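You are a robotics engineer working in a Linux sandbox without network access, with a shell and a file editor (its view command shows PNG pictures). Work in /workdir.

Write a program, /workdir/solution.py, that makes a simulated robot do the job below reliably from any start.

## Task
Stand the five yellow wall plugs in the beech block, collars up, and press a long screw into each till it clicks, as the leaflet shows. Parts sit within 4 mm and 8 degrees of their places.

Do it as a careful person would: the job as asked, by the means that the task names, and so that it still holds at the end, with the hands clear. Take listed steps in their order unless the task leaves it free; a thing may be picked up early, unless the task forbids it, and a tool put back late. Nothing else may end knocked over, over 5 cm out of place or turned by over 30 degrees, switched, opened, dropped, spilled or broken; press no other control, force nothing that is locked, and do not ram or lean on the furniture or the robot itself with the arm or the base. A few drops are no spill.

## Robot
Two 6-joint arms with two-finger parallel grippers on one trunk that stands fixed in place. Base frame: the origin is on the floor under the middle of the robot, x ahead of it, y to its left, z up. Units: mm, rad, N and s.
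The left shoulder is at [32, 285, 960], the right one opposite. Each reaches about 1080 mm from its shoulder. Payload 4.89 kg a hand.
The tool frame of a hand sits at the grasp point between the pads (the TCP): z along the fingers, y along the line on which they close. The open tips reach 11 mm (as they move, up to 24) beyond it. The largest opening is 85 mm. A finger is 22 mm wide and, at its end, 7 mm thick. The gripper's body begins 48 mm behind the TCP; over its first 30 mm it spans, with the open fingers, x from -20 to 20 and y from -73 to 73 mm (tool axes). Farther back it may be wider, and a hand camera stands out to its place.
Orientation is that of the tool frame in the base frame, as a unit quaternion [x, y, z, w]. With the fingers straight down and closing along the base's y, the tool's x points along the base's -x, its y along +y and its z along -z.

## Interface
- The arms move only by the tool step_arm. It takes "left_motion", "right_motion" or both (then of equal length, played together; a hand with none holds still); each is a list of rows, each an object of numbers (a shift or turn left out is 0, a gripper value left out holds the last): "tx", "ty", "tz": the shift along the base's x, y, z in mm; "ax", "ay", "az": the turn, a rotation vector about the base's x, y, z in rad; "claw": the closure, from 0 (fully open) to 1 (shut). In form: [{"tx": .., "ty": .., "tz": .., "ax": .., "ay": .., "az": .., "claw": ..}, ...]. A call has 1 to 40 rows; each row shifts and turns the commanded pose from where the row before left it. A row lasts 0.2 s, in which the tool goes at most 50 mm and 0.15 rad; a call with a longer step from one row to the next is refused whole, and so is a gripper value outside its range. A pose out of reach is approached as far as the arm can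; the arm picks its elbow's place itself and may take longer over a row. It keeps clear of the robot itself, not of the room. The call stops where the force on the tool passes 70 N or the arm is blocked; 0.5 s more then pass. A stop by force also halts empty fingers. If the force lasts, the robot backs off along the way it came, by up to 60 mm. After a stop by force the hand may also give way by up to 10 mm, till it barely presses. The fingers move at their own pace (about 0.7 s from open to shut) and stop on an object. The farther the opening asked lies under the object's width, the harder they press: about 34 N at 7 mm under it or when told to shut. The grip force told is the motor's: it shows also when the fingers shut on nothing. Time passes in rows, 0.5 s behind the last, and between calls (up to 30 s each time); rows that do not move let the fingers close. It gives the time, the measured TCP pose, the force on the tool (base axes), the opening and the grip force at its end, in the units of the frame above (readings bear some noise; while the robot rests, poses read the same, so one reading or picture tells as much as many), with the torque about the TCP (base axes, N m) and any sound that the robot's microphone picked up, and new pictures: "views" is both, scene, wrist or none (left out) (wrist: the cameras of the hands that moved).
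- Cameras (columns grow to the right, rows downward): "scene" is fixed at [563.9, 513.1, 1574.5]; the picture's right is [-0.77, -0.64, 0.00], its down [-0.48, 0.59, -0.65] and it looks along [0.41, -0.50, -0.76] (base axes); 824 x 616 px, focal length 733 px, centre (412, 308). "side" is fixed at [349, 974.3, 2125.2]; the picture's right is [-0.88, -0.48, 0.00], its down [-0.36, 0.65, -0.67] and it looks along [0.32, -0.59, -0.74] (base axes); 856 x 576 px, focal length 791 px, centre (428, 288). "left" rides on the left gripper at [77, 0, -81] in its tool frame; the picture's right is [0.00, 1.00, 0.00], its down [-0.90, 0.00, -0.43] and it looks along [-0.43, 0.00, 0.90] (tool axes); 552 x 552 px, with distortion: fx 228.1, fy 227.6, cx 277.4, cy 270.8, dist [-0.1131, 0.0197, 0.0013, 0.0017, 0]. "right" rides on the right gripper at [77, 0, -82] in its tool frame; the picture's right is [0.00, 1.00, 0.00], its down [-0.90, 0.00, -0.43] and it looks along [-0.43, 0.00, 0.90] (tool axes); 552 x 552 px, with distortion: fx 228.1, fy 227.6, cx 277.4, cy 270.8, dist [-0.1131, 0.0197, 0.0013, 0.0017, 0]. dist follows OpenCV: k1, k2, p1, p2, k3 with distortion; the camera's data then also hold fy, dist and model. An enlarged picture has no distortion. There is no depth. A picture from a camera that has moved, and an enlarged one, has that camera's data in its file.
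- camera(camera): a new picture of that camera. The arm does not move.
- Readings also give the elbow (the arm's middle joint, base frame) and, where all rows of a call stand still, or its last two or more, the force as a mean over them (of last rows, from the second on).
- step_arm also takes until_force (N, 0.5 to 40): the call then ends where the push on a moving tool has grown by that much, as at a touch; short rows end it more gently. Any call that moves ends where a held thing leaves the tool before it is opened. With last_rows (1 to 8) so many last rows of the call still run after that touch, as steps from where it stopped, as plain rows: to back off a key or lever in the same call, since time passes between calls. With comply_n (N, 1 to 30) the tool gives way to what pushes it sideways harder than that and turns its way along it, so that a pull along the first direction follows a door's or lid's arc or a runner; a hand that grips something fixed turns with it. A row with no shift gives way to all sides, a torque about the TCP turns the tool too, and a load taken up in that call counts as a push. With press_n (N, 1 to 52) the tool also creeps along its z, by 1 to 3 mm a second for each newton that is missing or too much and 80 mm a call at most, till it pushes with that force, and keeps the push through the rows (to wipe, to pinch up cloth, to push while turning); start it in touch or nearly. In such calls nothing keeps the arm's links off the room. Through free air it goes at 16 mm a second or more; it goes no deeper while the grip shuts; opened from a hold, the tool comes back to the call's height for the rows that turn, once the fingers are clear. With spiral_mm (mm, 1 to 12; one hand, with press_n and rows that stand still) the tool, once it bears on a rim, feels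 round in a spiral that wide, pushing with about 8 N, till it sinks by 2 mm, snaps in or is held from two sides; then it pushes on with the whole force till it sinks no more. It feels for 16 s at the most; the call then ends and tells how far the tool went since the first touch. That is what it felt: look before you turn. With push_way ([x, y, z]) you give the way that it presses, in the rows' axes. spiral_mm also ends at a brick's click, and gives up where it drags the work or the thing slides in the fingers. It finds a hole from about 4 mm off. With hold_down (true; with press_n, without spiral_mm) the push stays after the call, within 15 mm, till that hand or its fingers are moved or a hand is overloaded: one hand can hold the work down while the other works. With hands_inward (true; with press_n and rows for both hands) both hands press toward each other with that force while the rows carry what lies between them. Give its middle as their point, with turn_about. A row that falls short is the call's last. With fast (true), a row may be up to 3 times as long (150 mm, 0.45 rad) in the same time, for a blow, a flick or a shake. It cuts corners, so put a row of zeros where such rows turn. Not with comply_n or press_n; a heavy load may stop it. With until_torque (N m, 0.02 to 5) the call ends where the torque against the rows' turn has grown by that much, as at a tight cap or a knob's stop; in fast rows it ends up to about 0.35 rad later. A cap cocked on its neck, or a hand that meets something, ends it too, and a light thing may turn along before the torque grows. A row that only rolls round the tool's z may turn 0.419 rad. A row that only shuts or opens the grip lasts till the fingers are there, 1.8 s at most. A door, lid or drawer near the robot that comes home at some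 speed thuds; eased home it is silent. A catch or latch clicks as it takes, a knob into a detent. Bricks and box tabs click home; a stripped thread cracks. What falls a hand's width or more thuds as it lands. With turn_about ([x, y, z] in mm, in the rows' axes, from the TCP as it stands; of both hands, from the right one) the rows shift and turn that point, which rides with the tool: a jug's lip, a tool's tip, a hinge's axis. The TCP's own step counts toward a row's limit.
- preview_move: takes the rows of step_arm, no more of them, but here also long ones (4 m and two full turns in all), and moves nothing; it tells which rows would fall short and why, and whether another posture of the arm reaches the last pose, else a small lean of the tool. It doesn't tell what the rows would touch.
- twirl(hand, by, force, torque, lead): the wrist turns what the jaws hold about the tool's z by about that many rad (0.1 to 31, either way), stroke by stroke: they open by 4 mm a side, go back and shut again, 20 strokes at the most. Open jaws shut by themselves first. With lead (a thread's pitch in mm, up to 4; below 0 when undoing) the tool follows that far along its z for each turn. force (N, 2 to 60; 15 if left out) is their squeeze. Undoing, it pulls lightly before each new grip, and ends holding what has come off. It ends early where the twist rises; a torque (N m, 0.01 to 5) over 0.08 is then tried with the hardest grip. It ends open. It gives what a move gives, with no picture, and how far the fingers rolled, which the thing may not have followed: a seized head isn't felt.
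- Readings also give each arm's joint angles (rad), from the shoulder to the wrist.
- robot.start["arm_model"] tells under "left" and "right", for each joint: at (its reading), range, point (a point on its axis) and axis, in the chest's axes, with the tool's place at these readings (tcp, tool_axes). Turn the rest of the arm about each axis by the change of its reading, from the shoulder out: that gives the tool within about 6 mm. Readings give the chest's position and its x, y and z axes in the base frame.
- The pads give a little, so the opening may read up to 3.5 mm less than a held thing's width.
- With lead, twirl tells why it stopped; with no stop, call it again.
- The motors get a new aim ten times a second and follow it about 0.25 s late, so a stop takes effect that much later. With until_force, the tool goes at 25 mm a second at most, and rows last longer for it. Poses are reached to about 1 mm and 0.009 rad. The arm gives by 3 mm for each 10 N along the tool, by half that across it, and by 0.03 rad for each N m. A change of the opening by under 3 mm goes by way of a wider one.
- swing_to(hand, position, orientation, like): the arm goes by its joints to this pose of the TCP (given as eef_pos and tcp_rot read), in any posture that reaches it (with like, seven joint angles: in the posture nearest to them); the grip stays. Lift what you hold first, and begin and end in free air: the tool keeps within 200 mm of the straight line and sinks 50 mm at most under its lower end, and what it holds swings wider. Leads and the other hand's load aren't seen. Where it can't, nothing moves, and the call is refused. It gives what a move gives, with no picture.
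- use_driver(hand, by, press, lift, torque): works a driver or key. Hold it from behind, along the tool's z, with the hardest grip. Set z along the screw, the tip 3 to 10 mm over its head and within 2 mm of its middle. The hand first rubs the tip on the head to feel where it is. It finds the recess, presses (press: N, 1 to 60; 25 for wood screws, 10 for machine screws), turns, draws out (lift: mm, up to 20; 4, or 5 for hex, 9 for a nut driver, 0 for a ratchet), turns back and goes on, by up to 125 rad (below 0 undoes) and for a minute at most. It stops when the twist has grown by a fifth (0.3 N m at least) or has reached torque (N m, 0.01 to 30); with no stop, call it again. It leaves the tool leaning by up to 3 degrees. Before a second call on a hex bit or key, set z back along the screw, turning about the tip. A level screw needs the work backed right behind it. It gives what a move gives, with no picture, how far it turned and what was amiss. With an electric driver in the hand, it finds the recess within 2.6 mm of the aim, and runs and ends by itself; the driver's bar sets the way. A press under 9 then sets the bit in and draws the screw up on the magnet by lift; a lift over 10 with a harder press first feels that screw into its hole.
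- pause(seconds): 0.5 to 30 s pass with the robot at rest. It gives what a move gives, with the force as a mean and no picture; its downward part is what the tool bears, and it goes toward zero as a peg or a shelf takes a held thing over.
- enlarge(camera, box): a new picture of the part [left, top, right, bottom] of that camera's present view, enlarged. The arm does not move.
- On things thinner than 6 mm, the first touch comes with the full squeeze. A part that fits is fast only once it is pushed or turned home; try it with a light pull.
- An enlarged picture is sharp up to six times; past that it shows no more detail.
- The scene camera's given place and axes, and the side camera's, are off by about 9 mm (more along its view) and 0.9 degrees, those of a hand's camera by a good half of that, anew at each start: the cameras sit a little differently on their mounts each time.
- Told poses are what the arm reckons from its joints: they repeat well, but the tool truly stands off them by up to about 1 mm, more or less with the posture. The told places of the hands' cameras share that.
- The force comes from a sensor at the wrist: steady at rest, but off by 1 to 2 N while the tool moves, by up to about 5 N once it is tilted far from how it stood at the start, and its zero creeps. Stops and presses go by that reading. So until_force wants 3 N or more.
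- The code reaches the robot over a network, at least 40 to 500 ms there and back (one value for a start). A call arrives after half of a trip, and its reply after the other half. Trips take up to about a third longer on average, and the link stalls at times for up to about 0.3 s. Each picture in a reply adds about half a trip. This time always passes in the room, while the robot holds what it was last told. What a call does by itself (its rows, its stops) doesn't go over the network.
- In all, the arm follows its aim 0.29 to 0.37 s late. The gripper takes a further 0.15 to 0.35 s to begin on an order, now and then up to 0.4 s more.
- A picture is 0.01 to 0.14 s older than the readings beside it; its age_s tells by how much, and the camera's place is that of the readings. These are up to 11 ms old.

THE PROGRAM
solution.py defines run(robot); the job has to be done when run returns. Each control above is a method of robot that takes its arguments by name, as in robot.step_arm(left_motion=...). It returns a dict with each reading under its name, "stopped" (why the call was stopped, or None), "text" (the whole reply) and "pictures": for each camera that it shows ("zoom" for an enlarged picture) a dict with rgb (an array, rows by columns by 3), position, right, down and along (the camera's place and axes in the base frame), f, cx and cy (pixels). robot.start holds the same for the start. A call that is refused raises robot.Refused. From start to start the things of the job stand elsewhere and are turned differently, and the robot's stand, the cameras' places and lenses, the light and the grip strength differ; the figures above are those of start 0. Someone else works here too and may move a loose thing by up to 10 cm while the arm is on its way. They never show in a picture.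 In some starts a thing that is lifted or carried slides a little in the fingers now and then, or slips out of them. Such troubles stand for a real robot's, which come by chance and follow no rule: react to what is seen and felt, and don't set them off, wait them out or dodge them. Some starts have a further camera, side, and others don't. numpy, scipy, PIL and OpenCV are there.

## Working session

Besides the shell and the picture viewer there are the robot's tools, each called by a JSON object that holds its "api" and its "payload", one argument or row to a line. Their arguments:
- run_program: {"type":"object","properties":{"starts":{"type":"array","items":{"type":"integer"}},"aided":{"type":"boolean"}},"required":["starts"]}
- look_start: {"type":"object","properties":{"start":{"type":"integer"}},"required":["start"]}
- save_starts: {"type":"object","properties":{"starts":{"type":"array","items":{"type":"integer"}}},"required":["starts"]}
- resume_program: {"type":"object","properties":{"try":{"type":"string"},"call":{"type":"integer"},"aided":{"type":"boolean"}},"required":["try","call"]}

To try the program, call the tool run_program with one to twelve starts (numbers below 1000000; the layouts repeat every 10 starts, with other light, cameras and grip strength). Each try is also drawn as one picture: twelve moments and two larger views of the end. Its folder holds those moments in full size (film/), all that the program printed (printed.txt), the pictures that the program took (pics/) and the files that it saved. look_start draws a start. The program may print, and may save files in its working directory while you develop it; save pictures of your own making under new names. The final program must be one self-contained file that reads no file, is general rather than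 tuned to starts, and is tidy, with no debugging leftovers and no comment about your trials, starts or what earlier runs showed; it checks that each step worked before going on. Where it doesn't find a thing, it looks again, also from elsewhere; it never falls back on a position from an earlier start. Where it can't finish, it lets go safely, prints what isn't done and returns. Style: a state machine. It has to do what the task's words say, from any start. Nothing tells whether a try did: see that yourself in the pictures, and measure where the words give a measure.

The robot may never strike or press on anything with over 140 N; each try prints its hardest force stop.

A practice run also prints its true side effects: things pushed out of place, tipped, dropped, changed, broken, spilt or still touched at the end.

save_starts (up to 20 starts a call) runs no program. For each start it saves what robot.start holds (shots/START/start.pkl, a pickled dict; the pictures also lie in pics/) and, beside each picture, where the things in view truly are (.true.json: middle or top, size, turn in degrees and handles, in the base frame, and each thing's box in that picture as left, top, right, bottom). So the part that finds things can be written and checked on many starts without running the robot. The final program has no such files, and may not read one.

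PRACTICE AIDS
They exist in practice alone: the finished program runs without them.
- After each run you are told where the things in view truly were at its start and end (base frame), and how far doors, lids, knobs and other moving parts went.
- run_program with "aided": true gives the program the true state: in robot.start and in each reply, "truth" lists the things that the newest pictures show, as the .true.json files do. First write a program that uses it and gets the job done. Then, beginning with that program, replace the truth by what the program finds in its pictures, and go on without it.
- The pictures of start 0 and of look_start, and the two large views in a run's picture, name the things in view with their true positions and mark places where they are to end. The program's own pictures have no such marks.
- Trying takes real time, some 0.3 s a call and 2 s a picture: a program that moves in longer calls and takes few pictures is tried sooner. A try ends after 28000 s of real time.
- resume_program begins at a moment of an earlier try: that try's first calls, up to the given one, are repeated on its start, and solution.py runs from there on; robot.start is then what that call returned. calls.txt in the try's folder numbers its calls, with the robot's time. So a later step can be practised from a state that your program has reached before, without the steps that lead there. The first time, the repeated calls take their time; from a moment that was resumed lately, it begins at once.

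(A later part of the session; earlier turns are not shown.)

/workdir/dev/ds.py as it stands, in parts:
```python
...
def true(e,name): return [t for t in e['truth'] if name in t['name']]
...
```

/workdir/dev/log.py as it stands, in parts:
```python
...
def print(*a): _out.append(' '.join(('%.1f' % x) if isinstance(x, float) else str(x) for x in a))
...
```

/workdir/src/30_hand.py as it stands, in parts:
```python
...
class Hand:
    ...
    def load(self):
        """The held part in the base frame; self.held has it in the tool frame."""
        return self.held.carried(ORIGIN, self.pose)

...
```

```bash
cd /workdir && cat src/35_bench.py; cat dev/log.py dev/build.sh dev/o.py dev/ds.py
```

```text
@dataclass
class Grasp:
    """How a hand takes a part: the part where it is, the part in the tool frame, and the fingers' way."""
    hand: Hand
    rod: Rod
    held: Rod
    approach: np.ndarray

    @property
    def pose(self):
        return holding(self.held, self.rod.tip, self.rod.axis, self.approach)

    @property
    def lookout(self):
        """The pose for a last look at the part."""
        return self.pose.shifted(125 * UP) if self.rod.upright else self.pose.backed(110)


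class Bench:
    """What is known of the things on the table, and the plans that follow from it."""

    def __init__(self):
        self.block = None
        self.contents = [None] * 5
        self.loose = []
        self.saddles = []
        self.stand = []
        self.bare = []
        self.misses = []

    @property
    def table(self):
        return self.block.table if self.block else SEARCH_LEVEL

    def mouth(self, place, kind):
        """The opening that takes this kind of part at a place."""
        return self.block.holes[place] + UP * (0 if kind is PLUG else COLLAR_TOP - BLOCK_TOP)

    def open_places(self, kind):
        return [place for place in range(5) if self.contents[place] is (None if kind is PLUG else PLUG)]

    def box(self, middle, yaw, length, width, height):
        return Box.upright(middle, yaw, length, width, self.table - 50, self.table + height)

    def obstacles(self, ground=0.0, but=None):
        """Boxes round the table up to a height and round all known things, except the part at a point."""
        boxes = [self.box(np.array([1500, 0]), 0, 2000, 4000, ground if self.block else SEATED_HEAD)]
        parts = []
        if self.block:
            boxes.append(self.box(self.block.middle, self.block.yaw, 250, 50, BLOCK_TOP))
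            boxes.append(self.box(self.block.middle, self.block.yaw, 260, 90, PLATE_TOP))
            parts += [self.box(hole, 0, 14, 14, COLLAR_TOP if kind is PLUG else SEATED_HEAD)
                      for hole, kind in zip(self.block.holes, self.contents) if kind]
        for rod in self.loose:
            top = max(rod.tip[2], rod.at(rod.kind.length)[2]) + (0 if rod.upright else 6)
            length = max(rod.kind.length * np.hypot(*rod.axis[:2]), 14)
            parts.append(self.box(rod.middle, np.arctan2(rod.axis[1], rod.axis[0]), length, 14, top - self.table))
        parts = [box for box in parts if but is None or np.linalg.norm((box.pose.p - but)[:2]) > 6]
        return boxes + self.saddles + self.stand + parts

    def note_loose(self, rods):
        """Takes in newly seen parts, with the saddles that they lie on or the stand that they are in."""
        self.loose = rods
        for rod in filter(self.on_saddles, rods):
            rod.tip[2] = self.table + SADDLE_AXIS
        standing = np.array([rod.tip for rod in rods if rod.upright])
        if len(standing) > 1:
            a, b = max(itertools.combinations(standing, 2), key=lambda ends: np.linalg.norm(ends[1] - ends[0]))
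            length = 2 * STAND_LENGTH - 44 - np.linalg.norm(b - a)
            self.stand = [self.box((a + b) / 2, np.arctan2(*(b - a)[1::-1]), length, 60, STAND_TOP)]
        for rod in rods:
            if self.on_saddles(rod) and len(self.saddles) < 10:
                yaw = np.arctan2(rod.axis[1], rod.axis[0])
                self.saddles += [self.box(rod.at(station), yaw, 8, 19, SADDLE_AXIS) for station in (14, 66)]

    def tries(self, rod):
        """How often a part has been missed at this spot."""
        return sum(np.linalg.norm(rod.middle - point) < 12 for point in self.misses)

    def on_saddles(self, rod):
        return rod.kind is PLUG and abs(rod.middle[2] - self.table - SADDLE_AXIS) < 3.5 and abs(rod.axis[2]) < 0.01

    def upright_approach(self, hand, held, tip, above):
        """The best way for the fingers to a part that stands with its tip here, or None.

        The hand must also be free to back off and to go this far up."""
        obstacles, options = self.obstacles(but=tip), []
        for swing in np.arange(-1.3, 1.31, 0.1):
            approach = heading(hand.bearing(tip) + swing)
            pose = holding(held, tip, -UP, approach)
            gap = hand.clearance([pose, pose.backed(35), pose.shifted(above * UP)], OPENING, obstacles)
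            options.append((min(gap, 20) - 6 * swing ** 2, gap, approach))
        _, gap, approach = max(options, key=lambda option: option[0])
        return approach if gap > 3 else None

    def fits(self, hand, held, place, approach):
        """Whether the arm stays clear when a held part goes in at a place."""
        tip = self.mouth(place, held.kind) - UP * held.kind.sink
        return hand.clearance([holding(held, tip, -UP, approach)], OPENING, self.obstacles(but=tip)) > -1

    def insertion(self, hand, held):
        """The place for a held part, the farthest that can be reached, with the fingers' way there; or None."""
        kind = held.kind
        places = sorted(self.open_places(kind), key=lambda k: -np.linalg.norm(self.block.holes[k] - hand.arm.points[0]))
        for place in places:
            tip = self.mouth(place, kind) - UP * kind.sink
            approach = self.upright_approach(hand, held, tip, kind.sink + kind.hover)
            if approach is not None:
                return place, approach
        return None

    def standing_grasps(self, hands, rod):
        held = hold(rod.kind, np.radians(55), 8)
        for hand in sorted(hands, key=lambda hand: np.linalg.norm(rod.tip - hand.arm.points[0])):
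            approach = self.upright_approach(hand, held, rod.tip, 125)
            if approach is not None:
                yield Grasp(hand, rod, held, approach)

    def lying_grasps(self, hands, rod, slants):
        """Grasps of a lying part at these slants, in degrees, the firmest first."""
        point = rod.at(rod.kind.grip)
        floor = self.table + TRAY_FLOOR + 2 if self.on_saddles(rod) else max(point[2] - 6, self.table)
        corners = np.vstack([FINGER_CORNERS + [0, side * (OPENING / 2 + 6.5), 0] for side in (-1, 1)])
        obstacles, options = self.obstacles(ground=-10, but=rod.middle), []
        easiest = np.radians(np.median(np.abs(slants)))
        for hand, slant, roll in itertools.product(hands, np.radians(slants), np.radians(np.arange(-32, 33, 4))):
            approach = turn(roll * rod.axis) @ unit(across(-UP, rod.axis))
            room = np.min(Grasp(hand, rod, hold(rod.kind, slant, 0), approach).pose.to_world(corners)[:, 2]) - floor
            depth = min(room / -approach[2], 7)
            if depth > 1.5:
                grasp = Grasp(hand, rod, hold(rod.kind, slant, depth), approach)
                gap = hand.clearance([grasp.pose, grasp.lookout, grasp.pose.shifted(40 * UP)], OPENING, obstacles)
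                merit = depth - 9 * abs(abs(slant) - easiest) - 3 * abs(roll) + min(gap, 2)
                options += [(merit, grasp)] if gap > -2 else []
        return [grasp for _, grasp in sorted(options, key=lambda option: -option[0])]

    def grasp_for_block(self, hands, rod):
        """A grasp with which a part can go straight into the block, or None."""
        if rod.upright:
            grasps = self.standing_grasps(hands, rod)
        else:
            grasps = self.lying_grasps(hands, rod, (55, 60, 65))[self.tries(rod):][:12]
        return next((grasp for grasp in grasps if self.insertion(grasp.hand, grasp.held)), None)

    def grasp_to_move(self, hands, rod):
        """A grasp with which a lying part can be laid somewhere handier, or None."""
        slants = [side * slant for side in (1, -1) for slant in range(50, 131, 10)]
        grasps = [] if rod.upright else self.lying_grasps(hands, rod, slants)[self.tries(rod):][:12]
        return next((grasp for grasp in grasps if self.resting_pose(grasp.hand, grasp.held, rod.middle)), None)

    def resting_pose(self, hand, held, near):
        """A tool pose that lays a held part on bare table, where it is easy to take up again; or None."""
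        obstacles, again = self.obstacles(ground=-10, but=near), hold(held.kind, np.radians(60), 3)
        spots = [spot for spot in self.bare if min(box.gap(np.array([[*spot, 70]])) for box in obstacles[1:]) > 0]
        for spot in sorted(spots, key=lambda spot: np.linalg.norm(spot - near))[:40]:
            for swing in np.radians([0, 45, -45, 90, -90]):
                axis = heading(hand.bearing(spot) + swing)
                down, up = (holding(rod, spot + 6 * UP + axis * held.kind.grip, axis, -UP) for rod in (held, again))
                if hand.clearance([down, down.shifted(50 * UP), up, up.backed(110)], OPENING, obstacles) > 0:
                    return down
        return None

    def post(self, watcher, mouth, normal, other):
        """Where a free hand sees a mouth across the plane of the other hand's pads, clear of that arm; or None."""
        target, obstacles, options = mouth + 30 * UP, self.obstacles(ground=150), []
        for swing, lean in itertools.product(np.arange(-1.6, 1.61, 0.1), (0.85, 0.7)):
            azimuth = watcher.bearing(target) + swing
            pose = watcher.viewpoint(target, 370, azimuth, lean, -0.1)
            square, off_row = abs(heading(azimuth) @ normal), abs(np.sin(azimuth - self.block.yaw))
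            if square > 0.6 and watcher.clearance([pose], FULL_OPENING, obstacles[:1]) > 0:
                gap = gap_between(watcher.spheres(pose, FULL_OPENING), other)
                options += [(square + 2 * min(off_row, 0.45) + lean - 0.1 * swing ** 2, pose)] if gap > 45 else []
        return max(options, key=lambda option: option[0])[1] if options else None


# ---- dev logger ----
import pickle as _pk, traceback as _tb
np.set_printoptions(precision=1, suppress=True, linewidth=200)
_out = []
def print(*a): _out.append(' '.join(('%.1f' % x) if isinstance(x, float) else str(x) for x in a))
class _Rec:
    def __init__(s, robot):
        s._r = robot; s.start = robot.start; s.Refused = robot.Refused; s.log = []; s.tag = ''; s.truth = robot.start.get('truth'); s.n = 0
        s.last = {k: v for k, v in robot.start.items() if k.startswith(('left', 'right', 'time'))}
    def __getattr__(s, name):
        f = getattr(s._r, name)
        def g(**kw):
            r = f(**kw); s.n += 1
            s.last.update({k: v for k, v in r.items() if k.startswith(('left_', 'right_', 'time'))})
            if r.get('pictures') and 'truth' in r: s.truth = r['truth']
            j = getattr(s, 'job', None)
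            e = dict(n=s.n, name=name, tag=s.tag, cam=kw.get('camera'), read=dict(s.last), heard=r.get('heard'), stopped=r.get('stopped'), truth=r.get('truth') if r.get('pictures') else None,
                     pics={k: {a: b for a, b in p.items() if a != 'rgb'} for k, p in (r.get('pictures') or {}).items()},
                     corr={h.name: (h.correction.p, h.correction.R) for h in j.hands} if j else None, block=j and j.bench.block and (j.bench.block.middle, j.bench.block.yaw))
            e['kw'] = kw; e['text'] = r.get('text') if name == 'step_arm' else None
            s.log.append(e)
            if r.get('heard') or r.get('stopped'): print('   [%d] heard=%s stop=%s' % (s.n, r.get('heard'), (r.get('stopped') or '')[:60]))
            return r
        return g
def _wrap(name):
    f = getattr(Job, name)
    def g(self):
        self.robot.tag = name; self.robot.job = self
        if name not in ('choose', 'align', 'insert', 'verify', 'carry'): print('%s n=%d t=%s' % (name.upper(), self.robot.n, self.robot.last.get('time_s')))
        r = f(self)
        if name in ('calibrate', 'inspect', 'find_block') and self.bench.block: print('  block', self.bench.block.middle, np.degrees(self.bench.block.yaw), [k and k.name[0] for k in self.bench.contents])
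        if name == 'find_parts': print('  parts', *['%s%s' % (x.middle, np.round(x.axis * 10).astype(int)) for x in self.bench.loose])
        return r
    setattr(Job, name, g)
for _s in State: _wrap(_s.name.lower())
_run = run
def run(robot):
    rec = _Rec(robot)
    try: _run(rec)
    except Exception: print(_tb.format_exc()); raise
    finally:
        open('out.txt', 'w').write('\n'.join(_out) + '\n')
        st = {k: v for k, v in robot.start.items() if k != 'pictures'}
        st['pictures'] = {k: {a: b for a, b in p.items() if a != 'rgb'} for k, p in robot.start['pictures'].items()}
        _pk.dump(dict(start=st, log=rec.log), open('log.pkl', 'wb'))
        import builtins; builtins.print(*[l for l in _out if l.startswith(('Setback', 'Done', 'Not done'))][-6:], sep=' | ')
MOST_SETBACKS = 10
#!/bin/sh
# build.sh dev [extra.py ...] | build.sh final
cd /workdir
if [ "$1" = dev ]; then shift; cat src/*.py "$@" dev/log.py > solution.py; else cat src/*.py | grep -v '# DEV$' > solution.py; fi
python -m py_compile solution.py && rm -rf __pycache__; wc -l solution.py
"""compact view of out.txt: o.py RUNPREFIX [full]"""
import sys,glob,re
for p in sorted(glob.glob('/workdir/runs/%s*'%sys.argv[1])):
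    L=open(p+'/out.txt').read().split('\n'); print('==',p.split('/')[-1]); line=''
    for l in L:
        l=re.sub(r'\s+',' ',l).replace('[ ','[').replace(' ]',']').replace('heard=None ','').replace('stopped in row','row').replace('the force on the tool','F').replace('None','-').strip()
        if l.startswith('lying') and len(sys.argv)<3: continue
        if l.startswith('align'): l='al '+l[l.index('tip')+4:].replace('tilt ','')
        if re.match(r'[A-Z_]+ n=',l) or l.startswith(('Setback','Done','Not done','Traceback','File')): print(line); line=l
        else: line+=' | '+l
    print(line)
import pickle,glob,os,sys,numpy as np,cv2
from PIL import Image
src=''.join(open(f).read() for f in sorted(glob.glob('/workdir/src/*.py')))
exec(compile(src,'src','exec'),globals())
np.set_printoptions(precision=2,suppress=True,linewidth=200)
RUNS=['/workdir/runs/006_start4']+sorted(glob.glob('/workdir/runs/007_*'),key=lambda s:int(s.split('start')[1]))
class Run:
        s.path=path; d=pickle.load(open(path+'/log.pkl','rb')); s.start=d['start']; s.log=d['log']
        z=sorted(glob.glob(path+'/pics/*_zoom.png'),key=lambda f:int(os.path.basename(f).split('_')[0])); s.shots=[e for e in s.log if 'zoom' in e['pics']]
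        for e,f in zip(s.shots,z[len(z)-len(s.shots):]): e['file']=f
        s.name=path.split('start')[1]; s.corr={h:Pose(np.zeros(3),np.eye(3)) for h in('left','right')}
        if os.path.exists(path+'/corr.pkl'): s.corr={h:Pose(*v) for h,v in pickle.load(open(path+'/corr.pkl','rb')).items()}
    def tool(s,e,h): return Pose(np.array(e['read'][h+'_eef_pos'],float),Rotation.from_quat(e['read'][h+'_tcp_rot']).as_matrix())
    def view(s,e):
        h=e['cam']; v=View(dict(e['pics']['zoom'],rgb=np.array(Image.open(e['file']).convert('RGB'))),Pose(*e['corr'][h]) if e.get('corr') else s.corr[h]); v.tool=s.tool(e,h); return v
    def get(s,*tags,cam=None): return [e for e in s.shots if e['tag'] in tags and cam in(None,e['cam'])]
def true(e,name): return [t for t in e['truth'] if name in t['name']]
def mont(ims,out,c,w=None):
    ims=[np.dstack([i]*3) if i.ndim==2 else i for i in ims]
    if w: ims=[cv2.resize(i,(w,int(i.shape[0]*w/i.shape[1])),interpolation=cv2.INTER_AREA) for i in ims]
    h=max(i.shape[0] for i in ims); w=max(i.shape[1] for i in ims)
    W=np.zeros((h*((len(ims)+c-1)//c),w*c,3),np.uint8)
    for k,i in enumerate(ims): W[(k//c)*h:(k//c)*h+i.shape[0],(k%c)*w:(k%c)*w+i.shape[1]]=np.clip(i,0,255)
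    Image.fromarray(W).save('/workdir/pics/'+out)

class FakeRobot:
    def __init__(s,r):
        s.start=dict(r.start); s.start['pictures']={k:dict(p,rgb=np.zeros((552,552,3),np.uint8)) for k,p in r.start['pictures'].items()}
def draw(v,rods,z=2,img=None):
    im=cv2.resize(v.rgb if img is None else np.dstack([img*255]*3).astype(np.uint8),None,fx=z,fy=z,interpolation=cv2.INTER_CUBIC)
    for rod in rods:
        s=np.array([p[0] for p in rod.kind.profile]); n=unit(np.cross(rod.axis,rod.tip-v.pose.p)); R=rod.kind.radius(s)[:,None]
        px=v.project(np.vstack([rod.at(s)+R*n,(rod.at(s)-R*n)[::-1]]))*z-0.5
        cv2.polylines(im,[np.round(px*16).astype(np.int32)],True,(255,0,0),1,cv2.LINE_AA,4)
    return im
def crop(v,im,p,half,z=2):
    c=(v.project(p)*z).astype(int); im=cv2.copyMakeBorder(im,half,half,half,half,0); c=np.clip(c,0,552*z)
    return im[c[1]:c[1]+2*half,c[0]:c[0]+2*half]
```

```bash
cd /workdir && cat src/40_job.py
```

```text
class State(Enum):
    FIND_BLOCK = auto()
    CALIBRATE = auto()
    INSPECT = auto()
    CHOOSE = auto()
    FIND_PARTS = auto()
    PICK = auto()
    CARRY = auto()
    ALIGN = auto()
    INSERT = auto()
    VERIFY = auto()
    RESEAT = auto()
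    LAY_DOWN = auto()
    RECOVER = auto()
    FINISH = auto()


class Job:
    """The state machine. Each state is the method of its name and returns the next state."""

    def __init__(self, robot):
        self.robot = robot
        self.hands = [Hand(robot, "left"), Hand(robot, "right")]
        self.bench = Bench()
        self.calibrated = False
        self.inspected = False
        self.kind = PLUG
        self.given_up = set()
        self.setbacks = 0
        self.reseats = [0] * 5
        self.grasp = self.place = self.approach = self.mouth = None
        self.direct = True

    def run(self):
        state = State.FIND_BLOCK
        while state is not State.FINISH and self.setbacks <= MOST_SETBACKS:
            try:
                state = getattr(self, state.name.lower())()
            except (Trouble, self.robot.Refused) as trouble:
                state = self.setback(str(trouble), State.RECOVER)
        self.finish()

    def setback(self, what, state):
        print(f"Setback: {what}")
        self.setbacks += 1
        return state

    # Moves and looks

    @property
    def worker(self):
        return self.grasp.hand

    def other(self, hand):
        return self.hands[hand is self.hands[0]]

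    def free_hand(self, point):
        """The empty hand that is nearest to a point."""
        return min(self.hands, key=lambda hand: (hand.held is not None, np.linalg.norm(point - hand.arm.points[0])))

    def try_travel(self, hand, goal, opening=None):
        """Takes a hand to a pose over all known things, unless the other arm is in the way."""
        other, width = self.other(hand), max(hand.opening, opening or 0)
        route = hand.route(goal, self.bench.obstacles(ground=20), width)
        theirs = other.spheres(other.pose, other.opening)
        gaps = [gap_between(hand.spheres(pose, width), theirs) for pose in [hand.pose] + route]
        if min(gaps) < min(35, gaps[0] - 3):
            return False
        if not hand.follow(route, opening):
            raise Trouble(f"the {hand.name} hand was stopped on its way")
        return True

    def rest(self, hand):
        """Takes a hand to its own side, if the way is free; what it holds stays over the table."""
        side = np.sign(hand.arm.points[0][1])
        if hand.held:
            tip = np.array([820, side * 300, self.bench.table + 120])
            pose = holding(hand.held, tip, -UP, heading(hand.bearing(tip)))
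        else:
            pose = Pose(np.array([520, side * 520, 1080]), frame(-UP, heading(np.pi)))
        if np.linalg.norm(hand.pose.p - pose.p) > 20 and hand.arm.comfortable(pose) is not None:
            self.try_travel(hand, pose)

    def travel(self, hand, goal, opening=None):
        """Takes a hand to a pose; if the arms are in each other's way, they draw back first."""
        for resting in ([], [self.other(hand)], [hand, self.other(hand)]):
            for arm in resting:
                self.rest(arm)
            if self.try_travel(hand, goal, opening):
                return
        raise Trouble("the arms are in each other's way")

    def look_from(self, hand, middle, radius, distance, swing, lean):
        self.rest(self.other(hand))
        self.travel(hand, hand.vantage(middle, distance, swing, lean), FULL_OPENING)
        return hand.look(middle, radius)

    def survey(self, middle, radius):
        """Pictures of a place from above and from two sides."""
        hand = self.free_hand(middle)
        return [self.look_from(hand, middle, radius, 370, *way) for way in ((0, 0.1), (-1.0, 0.45), (1.0, 0.45))]

    def search_spots(self, first):
        """Places on the table to look at, in the order of their distance from a likely y."""
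        return [np.array([880, y, self.bench.table]) for y in sorted(np.arange(-450, 551, 250), key=lambda y: abs(y - first))]

    def marks(self, views, middle, radius):
        """Where holes, collars and seated heads show, each as the point of the block's top under it."""
        collars, heads = UP * (COLLAR_TOP - BLOCK_TOP), UP * (SEATED_HEAD - BLOCK_TOP)
        found = {None: [point for view in views for point in find_holes(view, middle, radius)], PLUG: [], SCREW: []}
        for view in views if self.calibrated else []:
            found[PLUG] += [point - collars for point in find_collars(view, middle + collars, radius)]
            if self.kind is SCREW:
                found[SCREW] += [point - heads for point in find_heads([view], middle + heads, radius)[:12]]
        return found

    def find_mouth(self, view, guess):
        found = (find_holes if self.kind is PLUG else find_collars)(view, guess, 22)
        return nearest(found, guess, 7)

    def let_go(self, hand):
        """Opens the fingers a little and draws them back."""
        hand.held = None
        hand.set_opening(OPENING + 1)
        hand.line(hand.pose.backed(35), pace=8)

    # States

    def find_block(self):
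        """Searches for a row of five holes, whatever is in them."""
        last = self.bench.block
        spots = [last.middle] if last else []
        for spot in spots + [spot + BLOCK_TOP * UP for spot in self.search_spots(0)]:
            for swing, lean in ((0, 0.2), (-1.0, 0.45), (1.0, 0.45)):
                view = self.look_from(self.free_hand(spot), spot, 240, 380, swing, lean)
                row = best_row(sum(self.marks([view], spot, 240).values(), []), 5, 0.03 if self.calibrated else 0.12)
                if row is None:
                    continue
                holes = row[0]
                if not self.calibrated:
                    holes = view.pose.p + (holes - view.pose.p) * HOLE_PITCH / np.linalg.norm(holes[1] - holes[0])
                self.bench.block = Block.through(holes, last)
                return State.INSPECT if self.calibrated else State.CALIBRATE
        return self.setback("the block is not to be seen", State.FINISH)

    def calibrate(self):
        """Finds how each hand's camera sits, from views of the holes and a touch on the block's top."""
        bench, sightings = self.bench, {}
        for hand in self.hands[::-1]:
            sightings[hand] = []
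            for way in ((300, 0, 0.1), (260, -1.1, 0.2), (260, 1.1, 0.2), (250, 0, 0.6), (260, 0, -0.35)):
                view = self.look_from(hand, bench.block.middle, 135, *way)
                row = best_row(find_holes(view, bench.block.middle, 150), 4, 0.1)
                if row:
                    sightings[hand].append((view, {bench.block.place_of(point): point for point in row[1].values()}))
            if len(sightings[hand]) < 4:
                return self.setback("the block is not where it was", State.FIND_BLOCK)
            hand.correction, block, misfit = fit_mount(sightings[hand], bench.block)
            if misfit > 1.5:
                return self.setback("the views of the block disagree", State.FIND_BLOCK)
            bench.block = block
        top = self.touch_block(self.hands[0])
        if top is None:
            return self.setback("the block's top was not felt", State.FIND_BLOCK)
        for hand in self.hands:
            hand.correction, bench.block, _ = fit_mount(sightings[hand], bench.block, top)
        self.calibrated = self.inspected = True
        return State.CHOOSE

    def touch_block(self, hand):
        """The height of the block's top, felt between two holes; None if it is not where it seemed."""
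        block = self.bench.block
        spot = min(block.holes[1:] + block.holes[:-1], key=lambda p: np.linalg.norm(p / 2 - hand.arm.points[0])) / 2
        for lean in np.arange(0, 0.6, 0.05):
            ahead = heading(hand.bearing(spot))
            R = frame(np.sin(lean) * ahead - np.cos(lean) * UP, -ahead)
            pose = Pose(spot - UP * np.min(FINGER_CORNERS @ R[2]) - across(FINGER_TIP * R[:, 2], UP), R)
            if hand.arm.comfortable(pose.shifted(40 * UP)) is not None:
                break
        self.travel(hand, pose.shifted(30 * UP), 2)
        touched = not hand.line(pose.shifted(8 * UP), pace=5, until_force=4)
        touched = touched or not hand.line(pose.shifted(-8 * UP), pace=1, until_force=4)
        top = np.min(hand.pose.to_world(FINGER_CORNERS)[:, 2])
        hand.line(pose.shifted(30 * UP))
        return top if touched and abs(top - spot[2]) < 7 else None

    def inspect(self):
        """Reads where the block is and what each of its places holds."""
        bench = self.bench
        views = self.survey(bench.block.middle + 40 * UP, 160)
        marks = self.marks(views[1:], bench.block.middle, 160)
        row = best_row(sum(marks.values(), []), 5, 0.02)
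        block = Block.through(row[0], bench.block) if row else bench.block
        shown = [[kind for kind in (SCREW, PLUG, None) if nearest(marks[kind], hole, 3.5) is not None]
                 for hole in block.holes]
        if sum(map(bool, shown)) < 3:
            return self.setback("the block is not where it was", State.FIND_BLOCK)
        bench.block, self.inspected = block, True
        for place, kinds in enumerate(shown):
            expected = bench.contents[place]
            if kinds and expected not in kinds and kinds[0] is not SCREW:
                bench.contents[place] = kinds[0]
            elif expected not in kinds and self.reseats[place] < 2 and not any(hand.held for hand in self.hands):
                self.place, self.inspected = place, False
                return self.setback(f"place {place + 1} does not look right", State.RESEAT)
        return State.CHOOSE

    def choose(self):
        """Decides what comes next: all plugs go in before the screws."""
        bench = self.bench
        if self.grasp and self.worker.held:
            return State.CARRY
        kind = next((kind for kind in (PLUG, SCREW) if bench.open_places(kind) and kind not in self.given_up), None)
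        if kind is not self.kind and not self.inspected:
            return State.INSPECT
        if kind is None:
            return State.FINISH
        self.kind = kind
        return State.PICK if self.plan_grasp() else State.FIND_PARTS

    def plan_grasp(self):
        """Chooses a part and a grasp, if possible one that leads straight into the block."""
        bench = self.bench
        rods = sorted((rod for rod in bench.loose if rod.kind is self.kind and bench.tries(rod) < 3), key=bench.tries)
        for plan, rod in itertools.product((bench.grasp_for_block, bench.grasp_to_move), rods):
            self.grasp, self.direct = plan(self.hands, rod), plan == bench.grasp_for_block
            if self.grasp:
                return True
        return False

    def find_parts(self):
        """Searches the table for loose parts of the kind that is due."""
        bench = self.bench
        for spot in self.search_spots(300 if self.kind is PLUG else -200):
            views = self.survey(spot + 40 * UP, 230)
            bench.bare = [point for point in bench.bare if abs(point[1] - spot[1]) > 130] + bare_spots(views[0], spot, 250)
            rods = []
            if self.kind is SCREW:
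                heads = find_heads(views, spot + STANDING_HEAD * UP, 240)
                rods = sorted((Rod(SCREW, head - SCREW.length * UP, -UP) for head in heads), key=lambda rod: rod.tip[1])
            if all(bench.tries(rod) for rod in rods):
                rods += sorted(find_lying(self.kind, views, spot, 250), key=lambda rod: rod.middle[0])
            bench.note_loose(rods)
            if self.plan_grasp():
                return State.PICK
        self.given_up.add(self.kind)
        return self.setback(f"no {self.kind.name} is within reach", State.CHOOSE)

    def sight_part(self, view, rod):
        """The part as a close picture shows it, or None if it is not there."""
        if rod.upright:
            head = nearest(find_heads([view], rod.at(rod.kind.length), 24), rod.at(rod.kind.length), 7)
            return None if head is None else Rod(rod.kind, head - rod.kind.length * UP, -UP)
        seen, contrast = either_way(rod, [(view, evidence_of(rod.kind, view))], np.eye(3)[:2], [UP], 8)
        return seen if contrast > 0.45 else None

    def take(self, grasp):
        """Brings the open fingers to a part and shuts them; tells whether they hold it."""
        hand, rod, pose = grasp.hand, grasp.rod, grasp.pose
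        near = [pose.backed(35).shifted(60 * UP), pose.backed(35)] if rod.upright else []
        if hand.line(*near, pose.backed(10), pace=5, until_force=6):
            if not hand.line(pose, pace=1.5, until_force=4):
                hand.line(hand.pose.backed(0.8))
        if np.linalg.norm(hand.pose.p - pose.p) < 4.5:
            hand.set_opening(0)
            if abs(hand.opening - 2 * rod.kind.radius(rod.kind.grip) + 0.7) < 2.2:
                held = rod.carried(hand.pose, ORIGIN)
                hand.held = Rod(rod.kind, held.tip * [1, 0, 1], unit(held.axis * [1, 0, 1]))
                return True
        self.let_go(hand)
        return False

    def post_watcher(self, poses):
        """Sets the free hand where it sees the tip go in; tells whether there is such a place."""
        hand, watcher = self.worker, self.other(self.worker)
        held, mouth = hand.held or self.grasp.held, self.bench.mouth(self.place, self.kind)
        low = holding(held, mouth, -UP, self.approach)
        arm = np.vstack([hand.spheres(pose, OPENING) for pose in [low, low.shifted(self.kind.hover * UP)] + poses])
        post = self.bench.post(watcher, mouth, low.R[:, 1], arm)
        if post is not None and np.linalg.norm(watcher.pose.p - post.p) > 45:
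            self.travel(watcher, post, FULL_OPENING)
        return post is not None

    def pick(self):
        """Takes a last look at the part, grips it and lifts it free."""
        bench, grasp, hand, rod = self.bench, self.grasp, self.worker, self.grasp.rod
        self.travel(hand, grasp.lookout, OPENING)
        if self.direct:
            self.place, self.approach = bench.insertion(hand, grasp.held)
            self.post_watcher([grasp.pose, grasp.lookout])
        else:
            self.rest(self.other(hand))
        seen = self.sight_part(hand.look(rod.middle + 30 * UP * rod.upright, 62), rod)
        bench.loose = [other for other in bench.loose if other is not rod]
        bench.misses.append(rod.middle)
        if seen is None:
            return self.setback(f"the {self.kind.name} is not where it was", State.FIND_PARTS)
        if seen.axis @ rod.axis < 0:
            bench.loose.append(seen)
            return self.setback(f"the {self.kind.name} lies the other way round", State.CHOOSE)
        grasp.rod = seen
        if not self.take(grasp):
            return self.setback(f"the fingers did not get the {self.kind.name}", State.FIND_PARTS)
        if not hand.line(hand.pose.shifted((42 if seen.upright else 25) * UP), pace=5, until_force=12):
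            hand.line(grasp.pose, pace=3, until_force=6)
            self.let_go(hand)
            return self.setback(f"the {self.kind.name} does not come free", State.FIND_PARTS)
        bench.misses.pop()
        return State.CARRY if self.direct else State.LAY_DOWN

    def carry(self):
        """Brings the part over its place and looks for the mouth there."""
        bench, hand = self.bench, self.worker
        plan = bench.insertion(hand, hand.held)
        if plan is None:
            return self.setback("no place can be reached with this grip", State.LAY_DOWN)
        self.place, self.approach = plan
        mouth = bench.mouth(self.place, self.kind)
        self.travel(hand, holding(hand.held, mouth + self.kind.hover * UP, -UP, self.approach))
        self.mouth = self.find_mouth(hand.look(mouth, 30), mouth)
        if self.mouth is None:
            return self.setback("the mouth is not where it was", State.INSPECT)
        return State.ALIGN

    def align(self):
        """Lowers the tip to the mouth; the free hand's camera shows how the part really sits in the fingers."""
        hand, watcher, kind = self.worker, self.other(self.worker), self.kind
        watched = self.post_watcher([])
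        focus = self.mouth + 40 * UP
        before = watcher.look(focus, 70) if watched else None
        seen_mouth = self.find_mouth(before, self.mouth) if watched else None
        for height in (14, 5):
            if not hand.line(holding(hand.held, self.mouth + height * UP, -UP, self.approach), pace=5, until_force=5):
                hand.line(hand.pose.shifted(8 * UP))
            if seen_mouth is None:
                continue
            normal, expected = hand.pose.R[:, 1], hand.load
            ray = seen_mouth - before.pose.p
            shift = seen_mouth + ray * ((self.mouth - seen_mouth) @ normal) / (ray @ normal) - self.mouth
            after = watcher.look(focus, 70)
            stations = np.arange(1, kind.length, 1.0)
            stations = stations[(stations < free_length(hand.held) - 14) | ((stations > 62) & (kind is PLUG))]
            rod, contrast = fit_rod(Rod(kind, expected.tip + shift, expected.axis),
                                    [(after, evidence_of_arrival(kind, before, after))],
                                    [np.cross(UP, normal), UP], [normal], 12, stations)
            print("  align", shift, "tip", rod.tip - shift - expected.tip, "tilt %.1f c %.2f" % (np.degrees(signed_angle(expected.axis, rod.axis, normal)), contrast))  # DEV
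            if contrast > 0.25:
                hand.held = Rod(kind, rod.tip - shift, rod.axis).carried(hand.pose, ORIGIN)
            if not self.bench.fits(hand, hand.held, self.place, self.approach):
                return self.setback(f"the {kind.name} has shifted too far for this way in", State.CARRY)
        return State.INSERT

    def insert(self):
        """Feels the tip into the mouth, giving way to pushes from the side, and presses a screw home."""
        hand, kind, mouth = self.worker, self.kind, self.mouth
        unloaded, hand.clicked = hand.force, False

        def sink(depth, force):
            tip = mouth - min(depth, free_length(hand.held) - 4) * UP
            return hand.line(holding(hand.held, tip, -UP, self.approach), pace=2, until_force=force)

        def depth():
            return mouth[2] - hand.load.tip[2]

        for _ in range(5):
            if kind is SCREW and depth() > 10 or sink(kind.sink if kind is PLUG else 13, 7):
                break
            print("  stop at", depth(), hand.force - unloaded)  # DEV
            mouth = mouth + np.clip(0.25 * across(hand.force - unloaded, UP), -1.5, 1.5)
        entered = depth() > (14 if kind is PLUG else 4)
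        if entered and kind is SCREW:
            resisted = not sink(kind.sink + 8, 22) or (hand.force - unloaded)[2] > 2.5
            entered = resisted or hand.clicked
        print("  sunk", depth(), hand.force - unloaded, hand.clicked)  # DEV
        if not entered:
            hand.line(holding(hand.held, mouth + kind.hover * UP, -UP, self.approach), pace=5)
            return self.setback(f"the {kind.name} does not go in", State.CARRY)
        self.let_go(hand)
        return State.VERIFY

    def verify(self):
        """Checks from the side that the part stands at its right height."""
        bench, hand, kind = self.bench, self.worker, self.kind
        top = bench.block.holes[self.place] + UP * ((COLLAR_TOP if kind is PLUG else SEATED_HEAD) - BLOCK_TOP)
        view = self.other(hand).look(top - 30 * UP, 70)
        seen = nearest(find_collars(view, top, 22) if kind is PLUG else find_heads([view], top, 22), top, 4)
        print("  verify", None if seen is None else seen - top)  # DEV
        bench.contents[self.place], self.inspected = kind, False
        if kind is SCREW and not hand.clicked and self.reseats[self.place] < 2:
            return self.setback("the screw did not click", State.RESEAT)
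        return State.CHOOSE if seen is not None else State.INSPECT

    def reseat(self):
        """Takes a new grip on a part that stands too high at its place, to push it home."""
        self.reseats[self.place] += 1
        self.mouth = self.bench.mouth(self.place, self.kind)
        rod = Rod(self.kind, self.mouth - 16 * UP, -UP)
        self.grasp = next(self.bench.standing_grasps(self.hands, rod), None)
        if self.grasp is None:
            return State.INSPECT
        self.approach = self.grasp.approach
        self.travel(self.worker, self.grasp.lookout, OPENING)
        self.post_watcher([self.grasp.lookout])
        return State.INSERT if self.take(self.grasp) else State.INSPECT

    def lay_down(self):
        """Lays the held part on bare table, to take it anew from there."""
        hand = self.worker
        pose = self.bench.resting_pose(hand, hand.held, hand.load.middle)
        if pose is None:
            pose = self.grasp.pose
        self.travel(hand, pose.shifted((42 if pose is self.grasp.pose else 25) * UP))
        if hand.line(pose.shifted(10 * UP), pace=5, until_force=5):
            hand.line(pose.shifted(-2 * UP), pace=1.5, until_force=4)
        self.let_go(hand)
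        return State.FIND_PARTS

    def recover(self):
        """After a loss or a stop, starts again from what can be seen."""
        for hand in self.hands:
            if hand.held and hand.opening < 3:
                hand.held = None
        self.bench.loose = []
        return State.INSPECT if self.calibrated else State.FIND_BLOCK

    def finish(self):
        """Leaves the hands empty and clear, and tells how the job stands."""
        try:
            if any(hand.held for hand in self.hands):
                self.lay_down()
            for hand in 2 * self.hands:
                self.rest(hand)
        except (Trouble, self.robot.Refused) as trouble:
            print(f"The hands could not be cleared: {trouble}")
        plugs, screws = (sum(kind in kinds for kind in self.bench.contents) for kinds in ((PLUG, SCREW), (SCREW,)))
        if screws == 5:
            print("Done: five plugs stand in the block, each with its screw pressed home.")
        else:
            print(f"Not done: {5 - plugs} of the plugs and {5 - screws} of the screws are not in place.")


def run(robot):
    Job(robot).run()
```

```bash
cd /workdir && ls runs shots shots/0 shots/0/pics runs/010_start1 && python dev/o.py 010 && python - <<'E'
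import json
d=json.load(open('/workdir/shots/0/pics/000_scene.true.json'))
print(type(d))
for t in (d if isinstance(d,list) else d.get('things',d)): print(t)
E
```

```text
runs:
002_start0
003_start0
004_start0
005_start0
006_start4
007_start1
007_start10
007_start13
007_start2
007_start3
007_start5
007_start6
007_start7
007_start8
007_start9
008_start1
009_start1
010_start1
010_start2

runs/010_start1:
calls.txt
film
film.png
log.pkl
out.txt
pics
printed.txt
solution.py

shots:
0
1
10
11
12
13
14
15
16
17
18
19
2
3
4
5
6
7
8
9

shots/0:
pics
start.pkl

shots/0/pics:
000_left.json
000_left.png
000_left.true.json
000_right.json
000_right.png
000_right.true.json
000_scene.json
000_scene.png
000_scene.true.json
000_side.json
000_side.png
000_side.true.json
== 010_start1

FIND_BLOCK n=0 t=0.0 | block [816.8 107.4 796.4] 35.5 [-, -, -, -, -]
CALIBRATE n=3 t=7.9 | [28] stop=row 10 (left hand): F changed | block [814.5 102.3 798.] 35.4 [-, -, -, -, -]
FIND_PARTS n=29 t=84.0 | parts [869.2 360.2 759.][0 10 0] [907.4 360.2 759.][0 10 0] [945.6 360. 759.][0 10 0] [983.7 360.2 759.][0 10 0] [1022.2 360.1 759.][0 10 0]
PICK n=35 t=100.1 | al [-1.8 0.3 -0.1] 0.3 c 0.76 | al [0. -0. -0.4] -0.2 c 0.57 | sunk 26.1 [0. -0.5 0.4] False | verify [-0.3 -0.6 0.]
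PICK n=53 t=153.7 | al [-0.6 0.1 -0.] -0.2 c 0.77 | al [-0.2 0. -0.4] 0.0 c 0.67 | sunk 25.3 [0.6 -0.6 0.6] False | verify [-0.1 -0.2 0.]
PICK n=71 t=195.4 | al [-0.5 0.1 0.1] -0.3 c 0.78 | al [-0.2 0.1 0.] 0.2 c 0.61 | sunk 25.1 [-0.2 0.1 -0.1] False | verify [0.2 -0.3 0.]
PICK n=89 t=237.0 | al [-1.2 0.3 -0.2] -0.2 c 0.78 | al [0.2 -0.1 0.1] -0.1 c 0.59 | sunk 25.8 [0.9 -0.1 0.8] False | verify [-0.3 0.1 0.]
PICK n=107 t=277.7 | al [-0.6 0.2 -0.1] -0.2 c 0.79 | al [0.2 -0.1 0.2] 0.0 c 0.65 | sunk 25.0 [0.4 -0.1 0.3] False | verify [-0.1 -0.5 0.]
INSPECT n=125 t=318.4 | block [813.8 101.7 798.] 35.1 ['p', 'p', 'p', 'p', 'p']
FIND_PARTS n=132 t=339.9 | parts [871.9 -253.2 792.5][0 0 -10] [880.9 -212.9 792.5][0 0 -10] [886.4 -173.9 792.5][0 0 -10] [887.1 -135.1 792.5][0 0 -10] [893.9 -97.8 792.5][0 0 -10]
PICK n=139 t=364.1 | al [-3.3 -0.9 -3.] 0.0 c 0.60 | al [-0.1 -0. -0.] 0.2 c 0.56 | [155] heard=snap stop= | sunk 28.7 [-0.6 -0.4 16.] True | verify [0.9 -1.6 0.]
PICK n=158 t=411.7 | al [-2.3 -0.6 0.6] -0.2 c 0.58 | al [-0.4 -0.1 -0.1] 0.6 c 0.55 | [174] heard=snap stop= | sunk 28.5 [-0.1 -0.1 17.2] True | verify [0.5 -1.1 0.]
PICK n=177 t=456.3 | al [-2. -1. 0.6] -0.0 c 0.59 | al [0.2 0.1 -0.4] 0.2 c 0.56 | [193] heard=snap stop= | sunk 28.9 [0.3 -0.2 15.7] True | verify [1.4 -2. 0.]
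PICK n=196 t=498.8 | al [-1.5 -0.7 0.3] -0.8 c 0.60 | al [-0.3 -0.1 0.5] 0.6 c 0.57 | [211] heard=snap stop= | sunk 28.3 [-1. -0.3 18.2] True | verify [0.5 -1.9 0.]
PICK n=214 t=539.0 | al [-0.9 -0.4 3.9] -4.2 c 0.53 | al [-4.5 -2.1 -9.1] 10.3 c 0.47 | sunk 30.0 [-1.4 -1.1 12.6] False | verify -
Setback: the screw did not click
RESEAT n=233 t=583.2 | [240] heard=snap stop= | sunk 24.8 [-0.7 0.6 22.2] True | verify -
INSPECT n=243 t=621.0 | block [812.1 102.8 798.] 34.5 [-, 's', 's', 's', 's']
FIND_PARTS n=250 t=641.9 | [280] stop=row 20 (right hand): the arm was blocked (forearm
Setback: the right arm was blocked
RECOVER n=280 t=735.9
INSPECT n=280 t=735.9 | [281] stop=row 7 (right hand): the arm was blocked (forearm
Setback: the right arm was blocked
RECOVER n=281 t=737.8
INSPECT n=281 t=737.8 | [282] stop=row 5 (right hand): the arm was blocked (forearm
Setback: the right arm was blocked
RECOVER n=282 t=739.5
INSPECT n=282 t=739.5 | [283] stop=row 4 (right hand): the arm was blocked (forearm
Setback: the right arm was blocked
RECOVER n=283 t=741.8
INSPECT n=283 t=741.8 | [284] stop=row 6 (right hand): the arm was blocked; the comm
Setback: the right arm was blocked
RECOVER n=284 t=743.7
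INSPECT n=284 t=743.7 | [285] stop=row 5 (right hand): the arm was blocked (forearm
Setback: the right arm was blocked
RECOVER n=285 t=745.4
INSPECT n=285 t=745.4 | [286] stop=row 5 (right hand): the arm was blocked (forearm
Setback: the right arm was blocked
RECOVER n=286 t=747.9
INSPECT n=286 t=747.9 | block [812.3 102.1 798.] 35.2 [-, 'p', -, -, -]
FIND_PARTS n=293 t=766.7 | [323] stop=row 20 (right hand): the arm was blocked (forearm
Setback: the right arm was blocked
RECOVER n=323 t=859.5
INSPECT n=323 t=859.5 | [324] stop=row 7 (right hand): the arm was blocked; the comm
Setback: the right arm was blocked
RECOVER n=324 t=862.4
INSPECT n=324 t=862.4 | [325] stop=row 7 (right hand): the arm was blocked (forearm
Setback: the right arm was blocked
FINISH n=325 t=865.3
Not done: 4 of the plugs and 5 of the screws are not in place. | 
== 010_start2

FIND_BLOCK n=0 t=0.0 | block [841.7 146.3 798.8] 174.3 [-, -, -, -, -]
CALIBRATE n=3 t=8.5 | [29] stop=row 9 (left hand): F changed | block [842.5 138.2 799.] 174.4 [-, -, -, -, -]
FIND_PARTS n=30 t=81.1 | parts [868.2 365. 760.][-1 10 0] [906.1 369.8 760.][-1 10 0] [944. 374.5 760.][-1 10 0] [981.7 378.9 760.][-1 10 0] [1019.7 383.7 760.][-1 10 0]
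PICK n=36 t=95.7 | al [-0.6 0.3 0.4] 0.1 c 0.79 | al [-0.4 0.2 0.] 0.3 c 0.62 | sunk 25.6 [-1.9 -2.7 1.2] False | verify [0.5 0.5 0.]
PICK n=54 t=146.2 | al [-0.7 0.4 0.4] -0.1 c 0.80 | al [0.1 -0. 0.1] -0.1 c 0.61 | sunk 25.9 [-1.1 -0.5 -0.4] False | verify [0.3 -0.4 0.]
PICK n=72 t=185.3 | al [-1.1 0.5 0.4] -0.1 c 0.75 | al [-0.1 0. -0.4] 0.3 c 0.63 | sunk 25.1 [-0.1 -0.2 -0.3] False | verify [0.3 0.1 0.]
PICK n=90 t=223.4 | al [-1.5 0.3 0.6] -0.2 c 0.76 | al [0. 0. 0.1] 0.0 c 0.59 | sunk 25.5 [-0.2 0. -0.4] False | verify [0.1 -0.4 0.]
PICK n=107 t=259.8 | al [-2. 0.4 0.5] -0.2 c 0.78 | al [-0.2 0. -0.5] 0.3 c 0.64 | sunk 25.7 [-1.2 -2.5 0.5] False | verify [0.1 -0.1 0.]
INSPECT n=125 t=298.1 | block [842.1 137.5 799.] 174.6 ['p', 'p', 'p', 'p', 'p']
FIND_PARTS n=132 t=320.0 | parts [877.3 -242.6 793.5][0 0 -10] [888.8 -202.8 793.5][0 0 -10] [896. -163.8 793.5][0 0 -10] [898.7 -125.3 793.5][0 0 -10] [907.6 -88.8 793.5][0 0 -10]
PICK n=139 t=343.1 | al [-3.1 -1.4 -0.1] -0.2 c 0.56 | al [-0.2 -0.1 -0.7] 0.4 c 0.53 | [155] heard=snap stop= | sunk 30.4 [0.1 -0.8 11.7] True | verify [2.3 -3.1 0.]
PICK n=158 t=389.0 | al [-3.4 -1.6 0.1] -0.6 c 0.55 | al [-0.2 -0.1 -0.4] 0.8 c 0.55 | [174] heard=snap stop= | sunk 29.6 [0.1 -0.5 12.3] True | verify [1.3 -2.9 0.]
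PICK n=177 t=429.9 | al [-4.5 -2.3 0.] 0.6 c 0.57 | al [-0.1 -0.1 0.] 0.4 c 0.52 | [193] heard=snap stop= | sunk 29.9 [-1.5 -1.3 15.4] True | verify [1.7 -2.7 0.]
PICK n=196 t=471.7 | al [-1.9 -1.1 -0.2] -1.2 c 0.55 | al [-1.3 -0.7 3.2] 4.3 c 0.52 | [211] stop=row 12 (right hand): F change | stop at 8.8 [-1.7 -0.7 1.6] | [213] heard=snap stop= | sunk 26.8 [-3. -2.3 22.5] True | verify -
INSPECT n=216 t=514.4 | block [842.9 137.5 799.] 174.5 ['s', 's', 's', 's', 'p']
PICK n=223 t=536.5 | al [0.7 0.4 -0.6] -1.2 c 0.56 | al [1.3 0.8 3.2] -4.4 c 0.52 | [239] heard=snap stop= | sunk 27.0 [0.8 -0.8 20.8] True | verify [2.4 -1.1 0.]
INSPECT n=242 t=585.6 | block [842.7 137.1 799.] 174.6 ['s', 's', 's', 's', 's']
FINISH n=249 t=607.5
Done: five plugs stand in the block, each with its screw pressed home. | 
<class 'dict'>
{'name': 'beech plug block', 'centre': [803.0, 31.0, 769.0], 'size': [260.0, 90.0, 58.0], 'yaw': 140.0, 'tilt': 0, 'foot_top_z': [740.0, 798.0], 'box': [461, 309, 579, 505]}
{'name': 'yellow wall plug', 'centre': [870.0, 268.0, 759.0], 'size': [14.0, 13.0, 80.0], 'yaw': -4.0, 'tilt': 90, 'foot_top_z': [751.0, 767.0], 'box': [328, 474, 382, 527]}
{'name': 'yellow wall plug', 'centre': [908.0, 266.0, 759.0], 'size': [14.0, 13.0, 80.0], 'yaw': -4.0, 'tilt': 90, 'foot_top_z': [751.0, 767.0], 'box': [306, 455, 360, 507]}
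{'name': 'yellow wall plug', 'centre': [946.0, 264.0, 759.0], 'size': [14.0, 13.0, 80.0], 'yaw': -4.0, 'tilt': 90, 'foot_top_z': [751.0, 767.0], 'box': [285, 437, 339, 487]}
{'name': 'yellow wall plug', 'centre': [984.0, 263.0, 759.0], 'size': [14.0, 13.0, 80.0], 'yaw': -4.0, 'tilt': 90, 'foot_top_z': [751.0, 767.0], 'box': [265, 419, 319, 467]}
{'name': 'yellow wall plug', 'centre': [1022.0, 261.0, 759.0], 'size': [14.0, 13.0, 80.0], 'yaw': -4.0, 'tilt': 90, 'foot_top_z': [751.0, 767.0], 'box': [245, 402, 299, 449]}
{'name': 'long frame screw', 'centre': [929.0, -187.0, 793.0], 'size': [15.0, 15.0, 93.0], 'yaw': -97.0, 'tilt': 2, 'foot_top_z': [746.0, 839.0], 'box': [529, 223, 542, 259]}
{'name': 'long frame screw', 'centre': [924.0, -225.0, 793.0], 'size': [15.0, 15.0, 93.0], 'yaw': -74.0, 'tilt': 1, 'foot_top_z': [746.0, 839.0], 'box': [546, 212, 560, 246]}
{'name': 'long frame screw', 'centre': [921.0, -264.0, 793.0], 'size': [15.0, 15.0, 93.0], 'yaw': -51.0, 'tilt': 1, 'foot_top_z': [746.0, 839.0], 'box': [562, 198, 574, 234]}
{'name': 'long frame screw', 'centre': [916.0, -304.0, 793.0], 'size': [15.0, 15.0, 93.0], 'yaw': -28.0, 'tilt': 1, 'foot_top_z': [746.0, 839.0], 'box': [579, 187, 591, 222]}
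{'name': 'long frame screw', 'centre': [910.0, -344.0, 793.0], 'size': [15.0, 15.0, 93.0], 'yaw': -5.0, 'tilt': 2, 'foot_top_z': [746.0, 839.0], 'box': [595, 176, 610, 210]}
```

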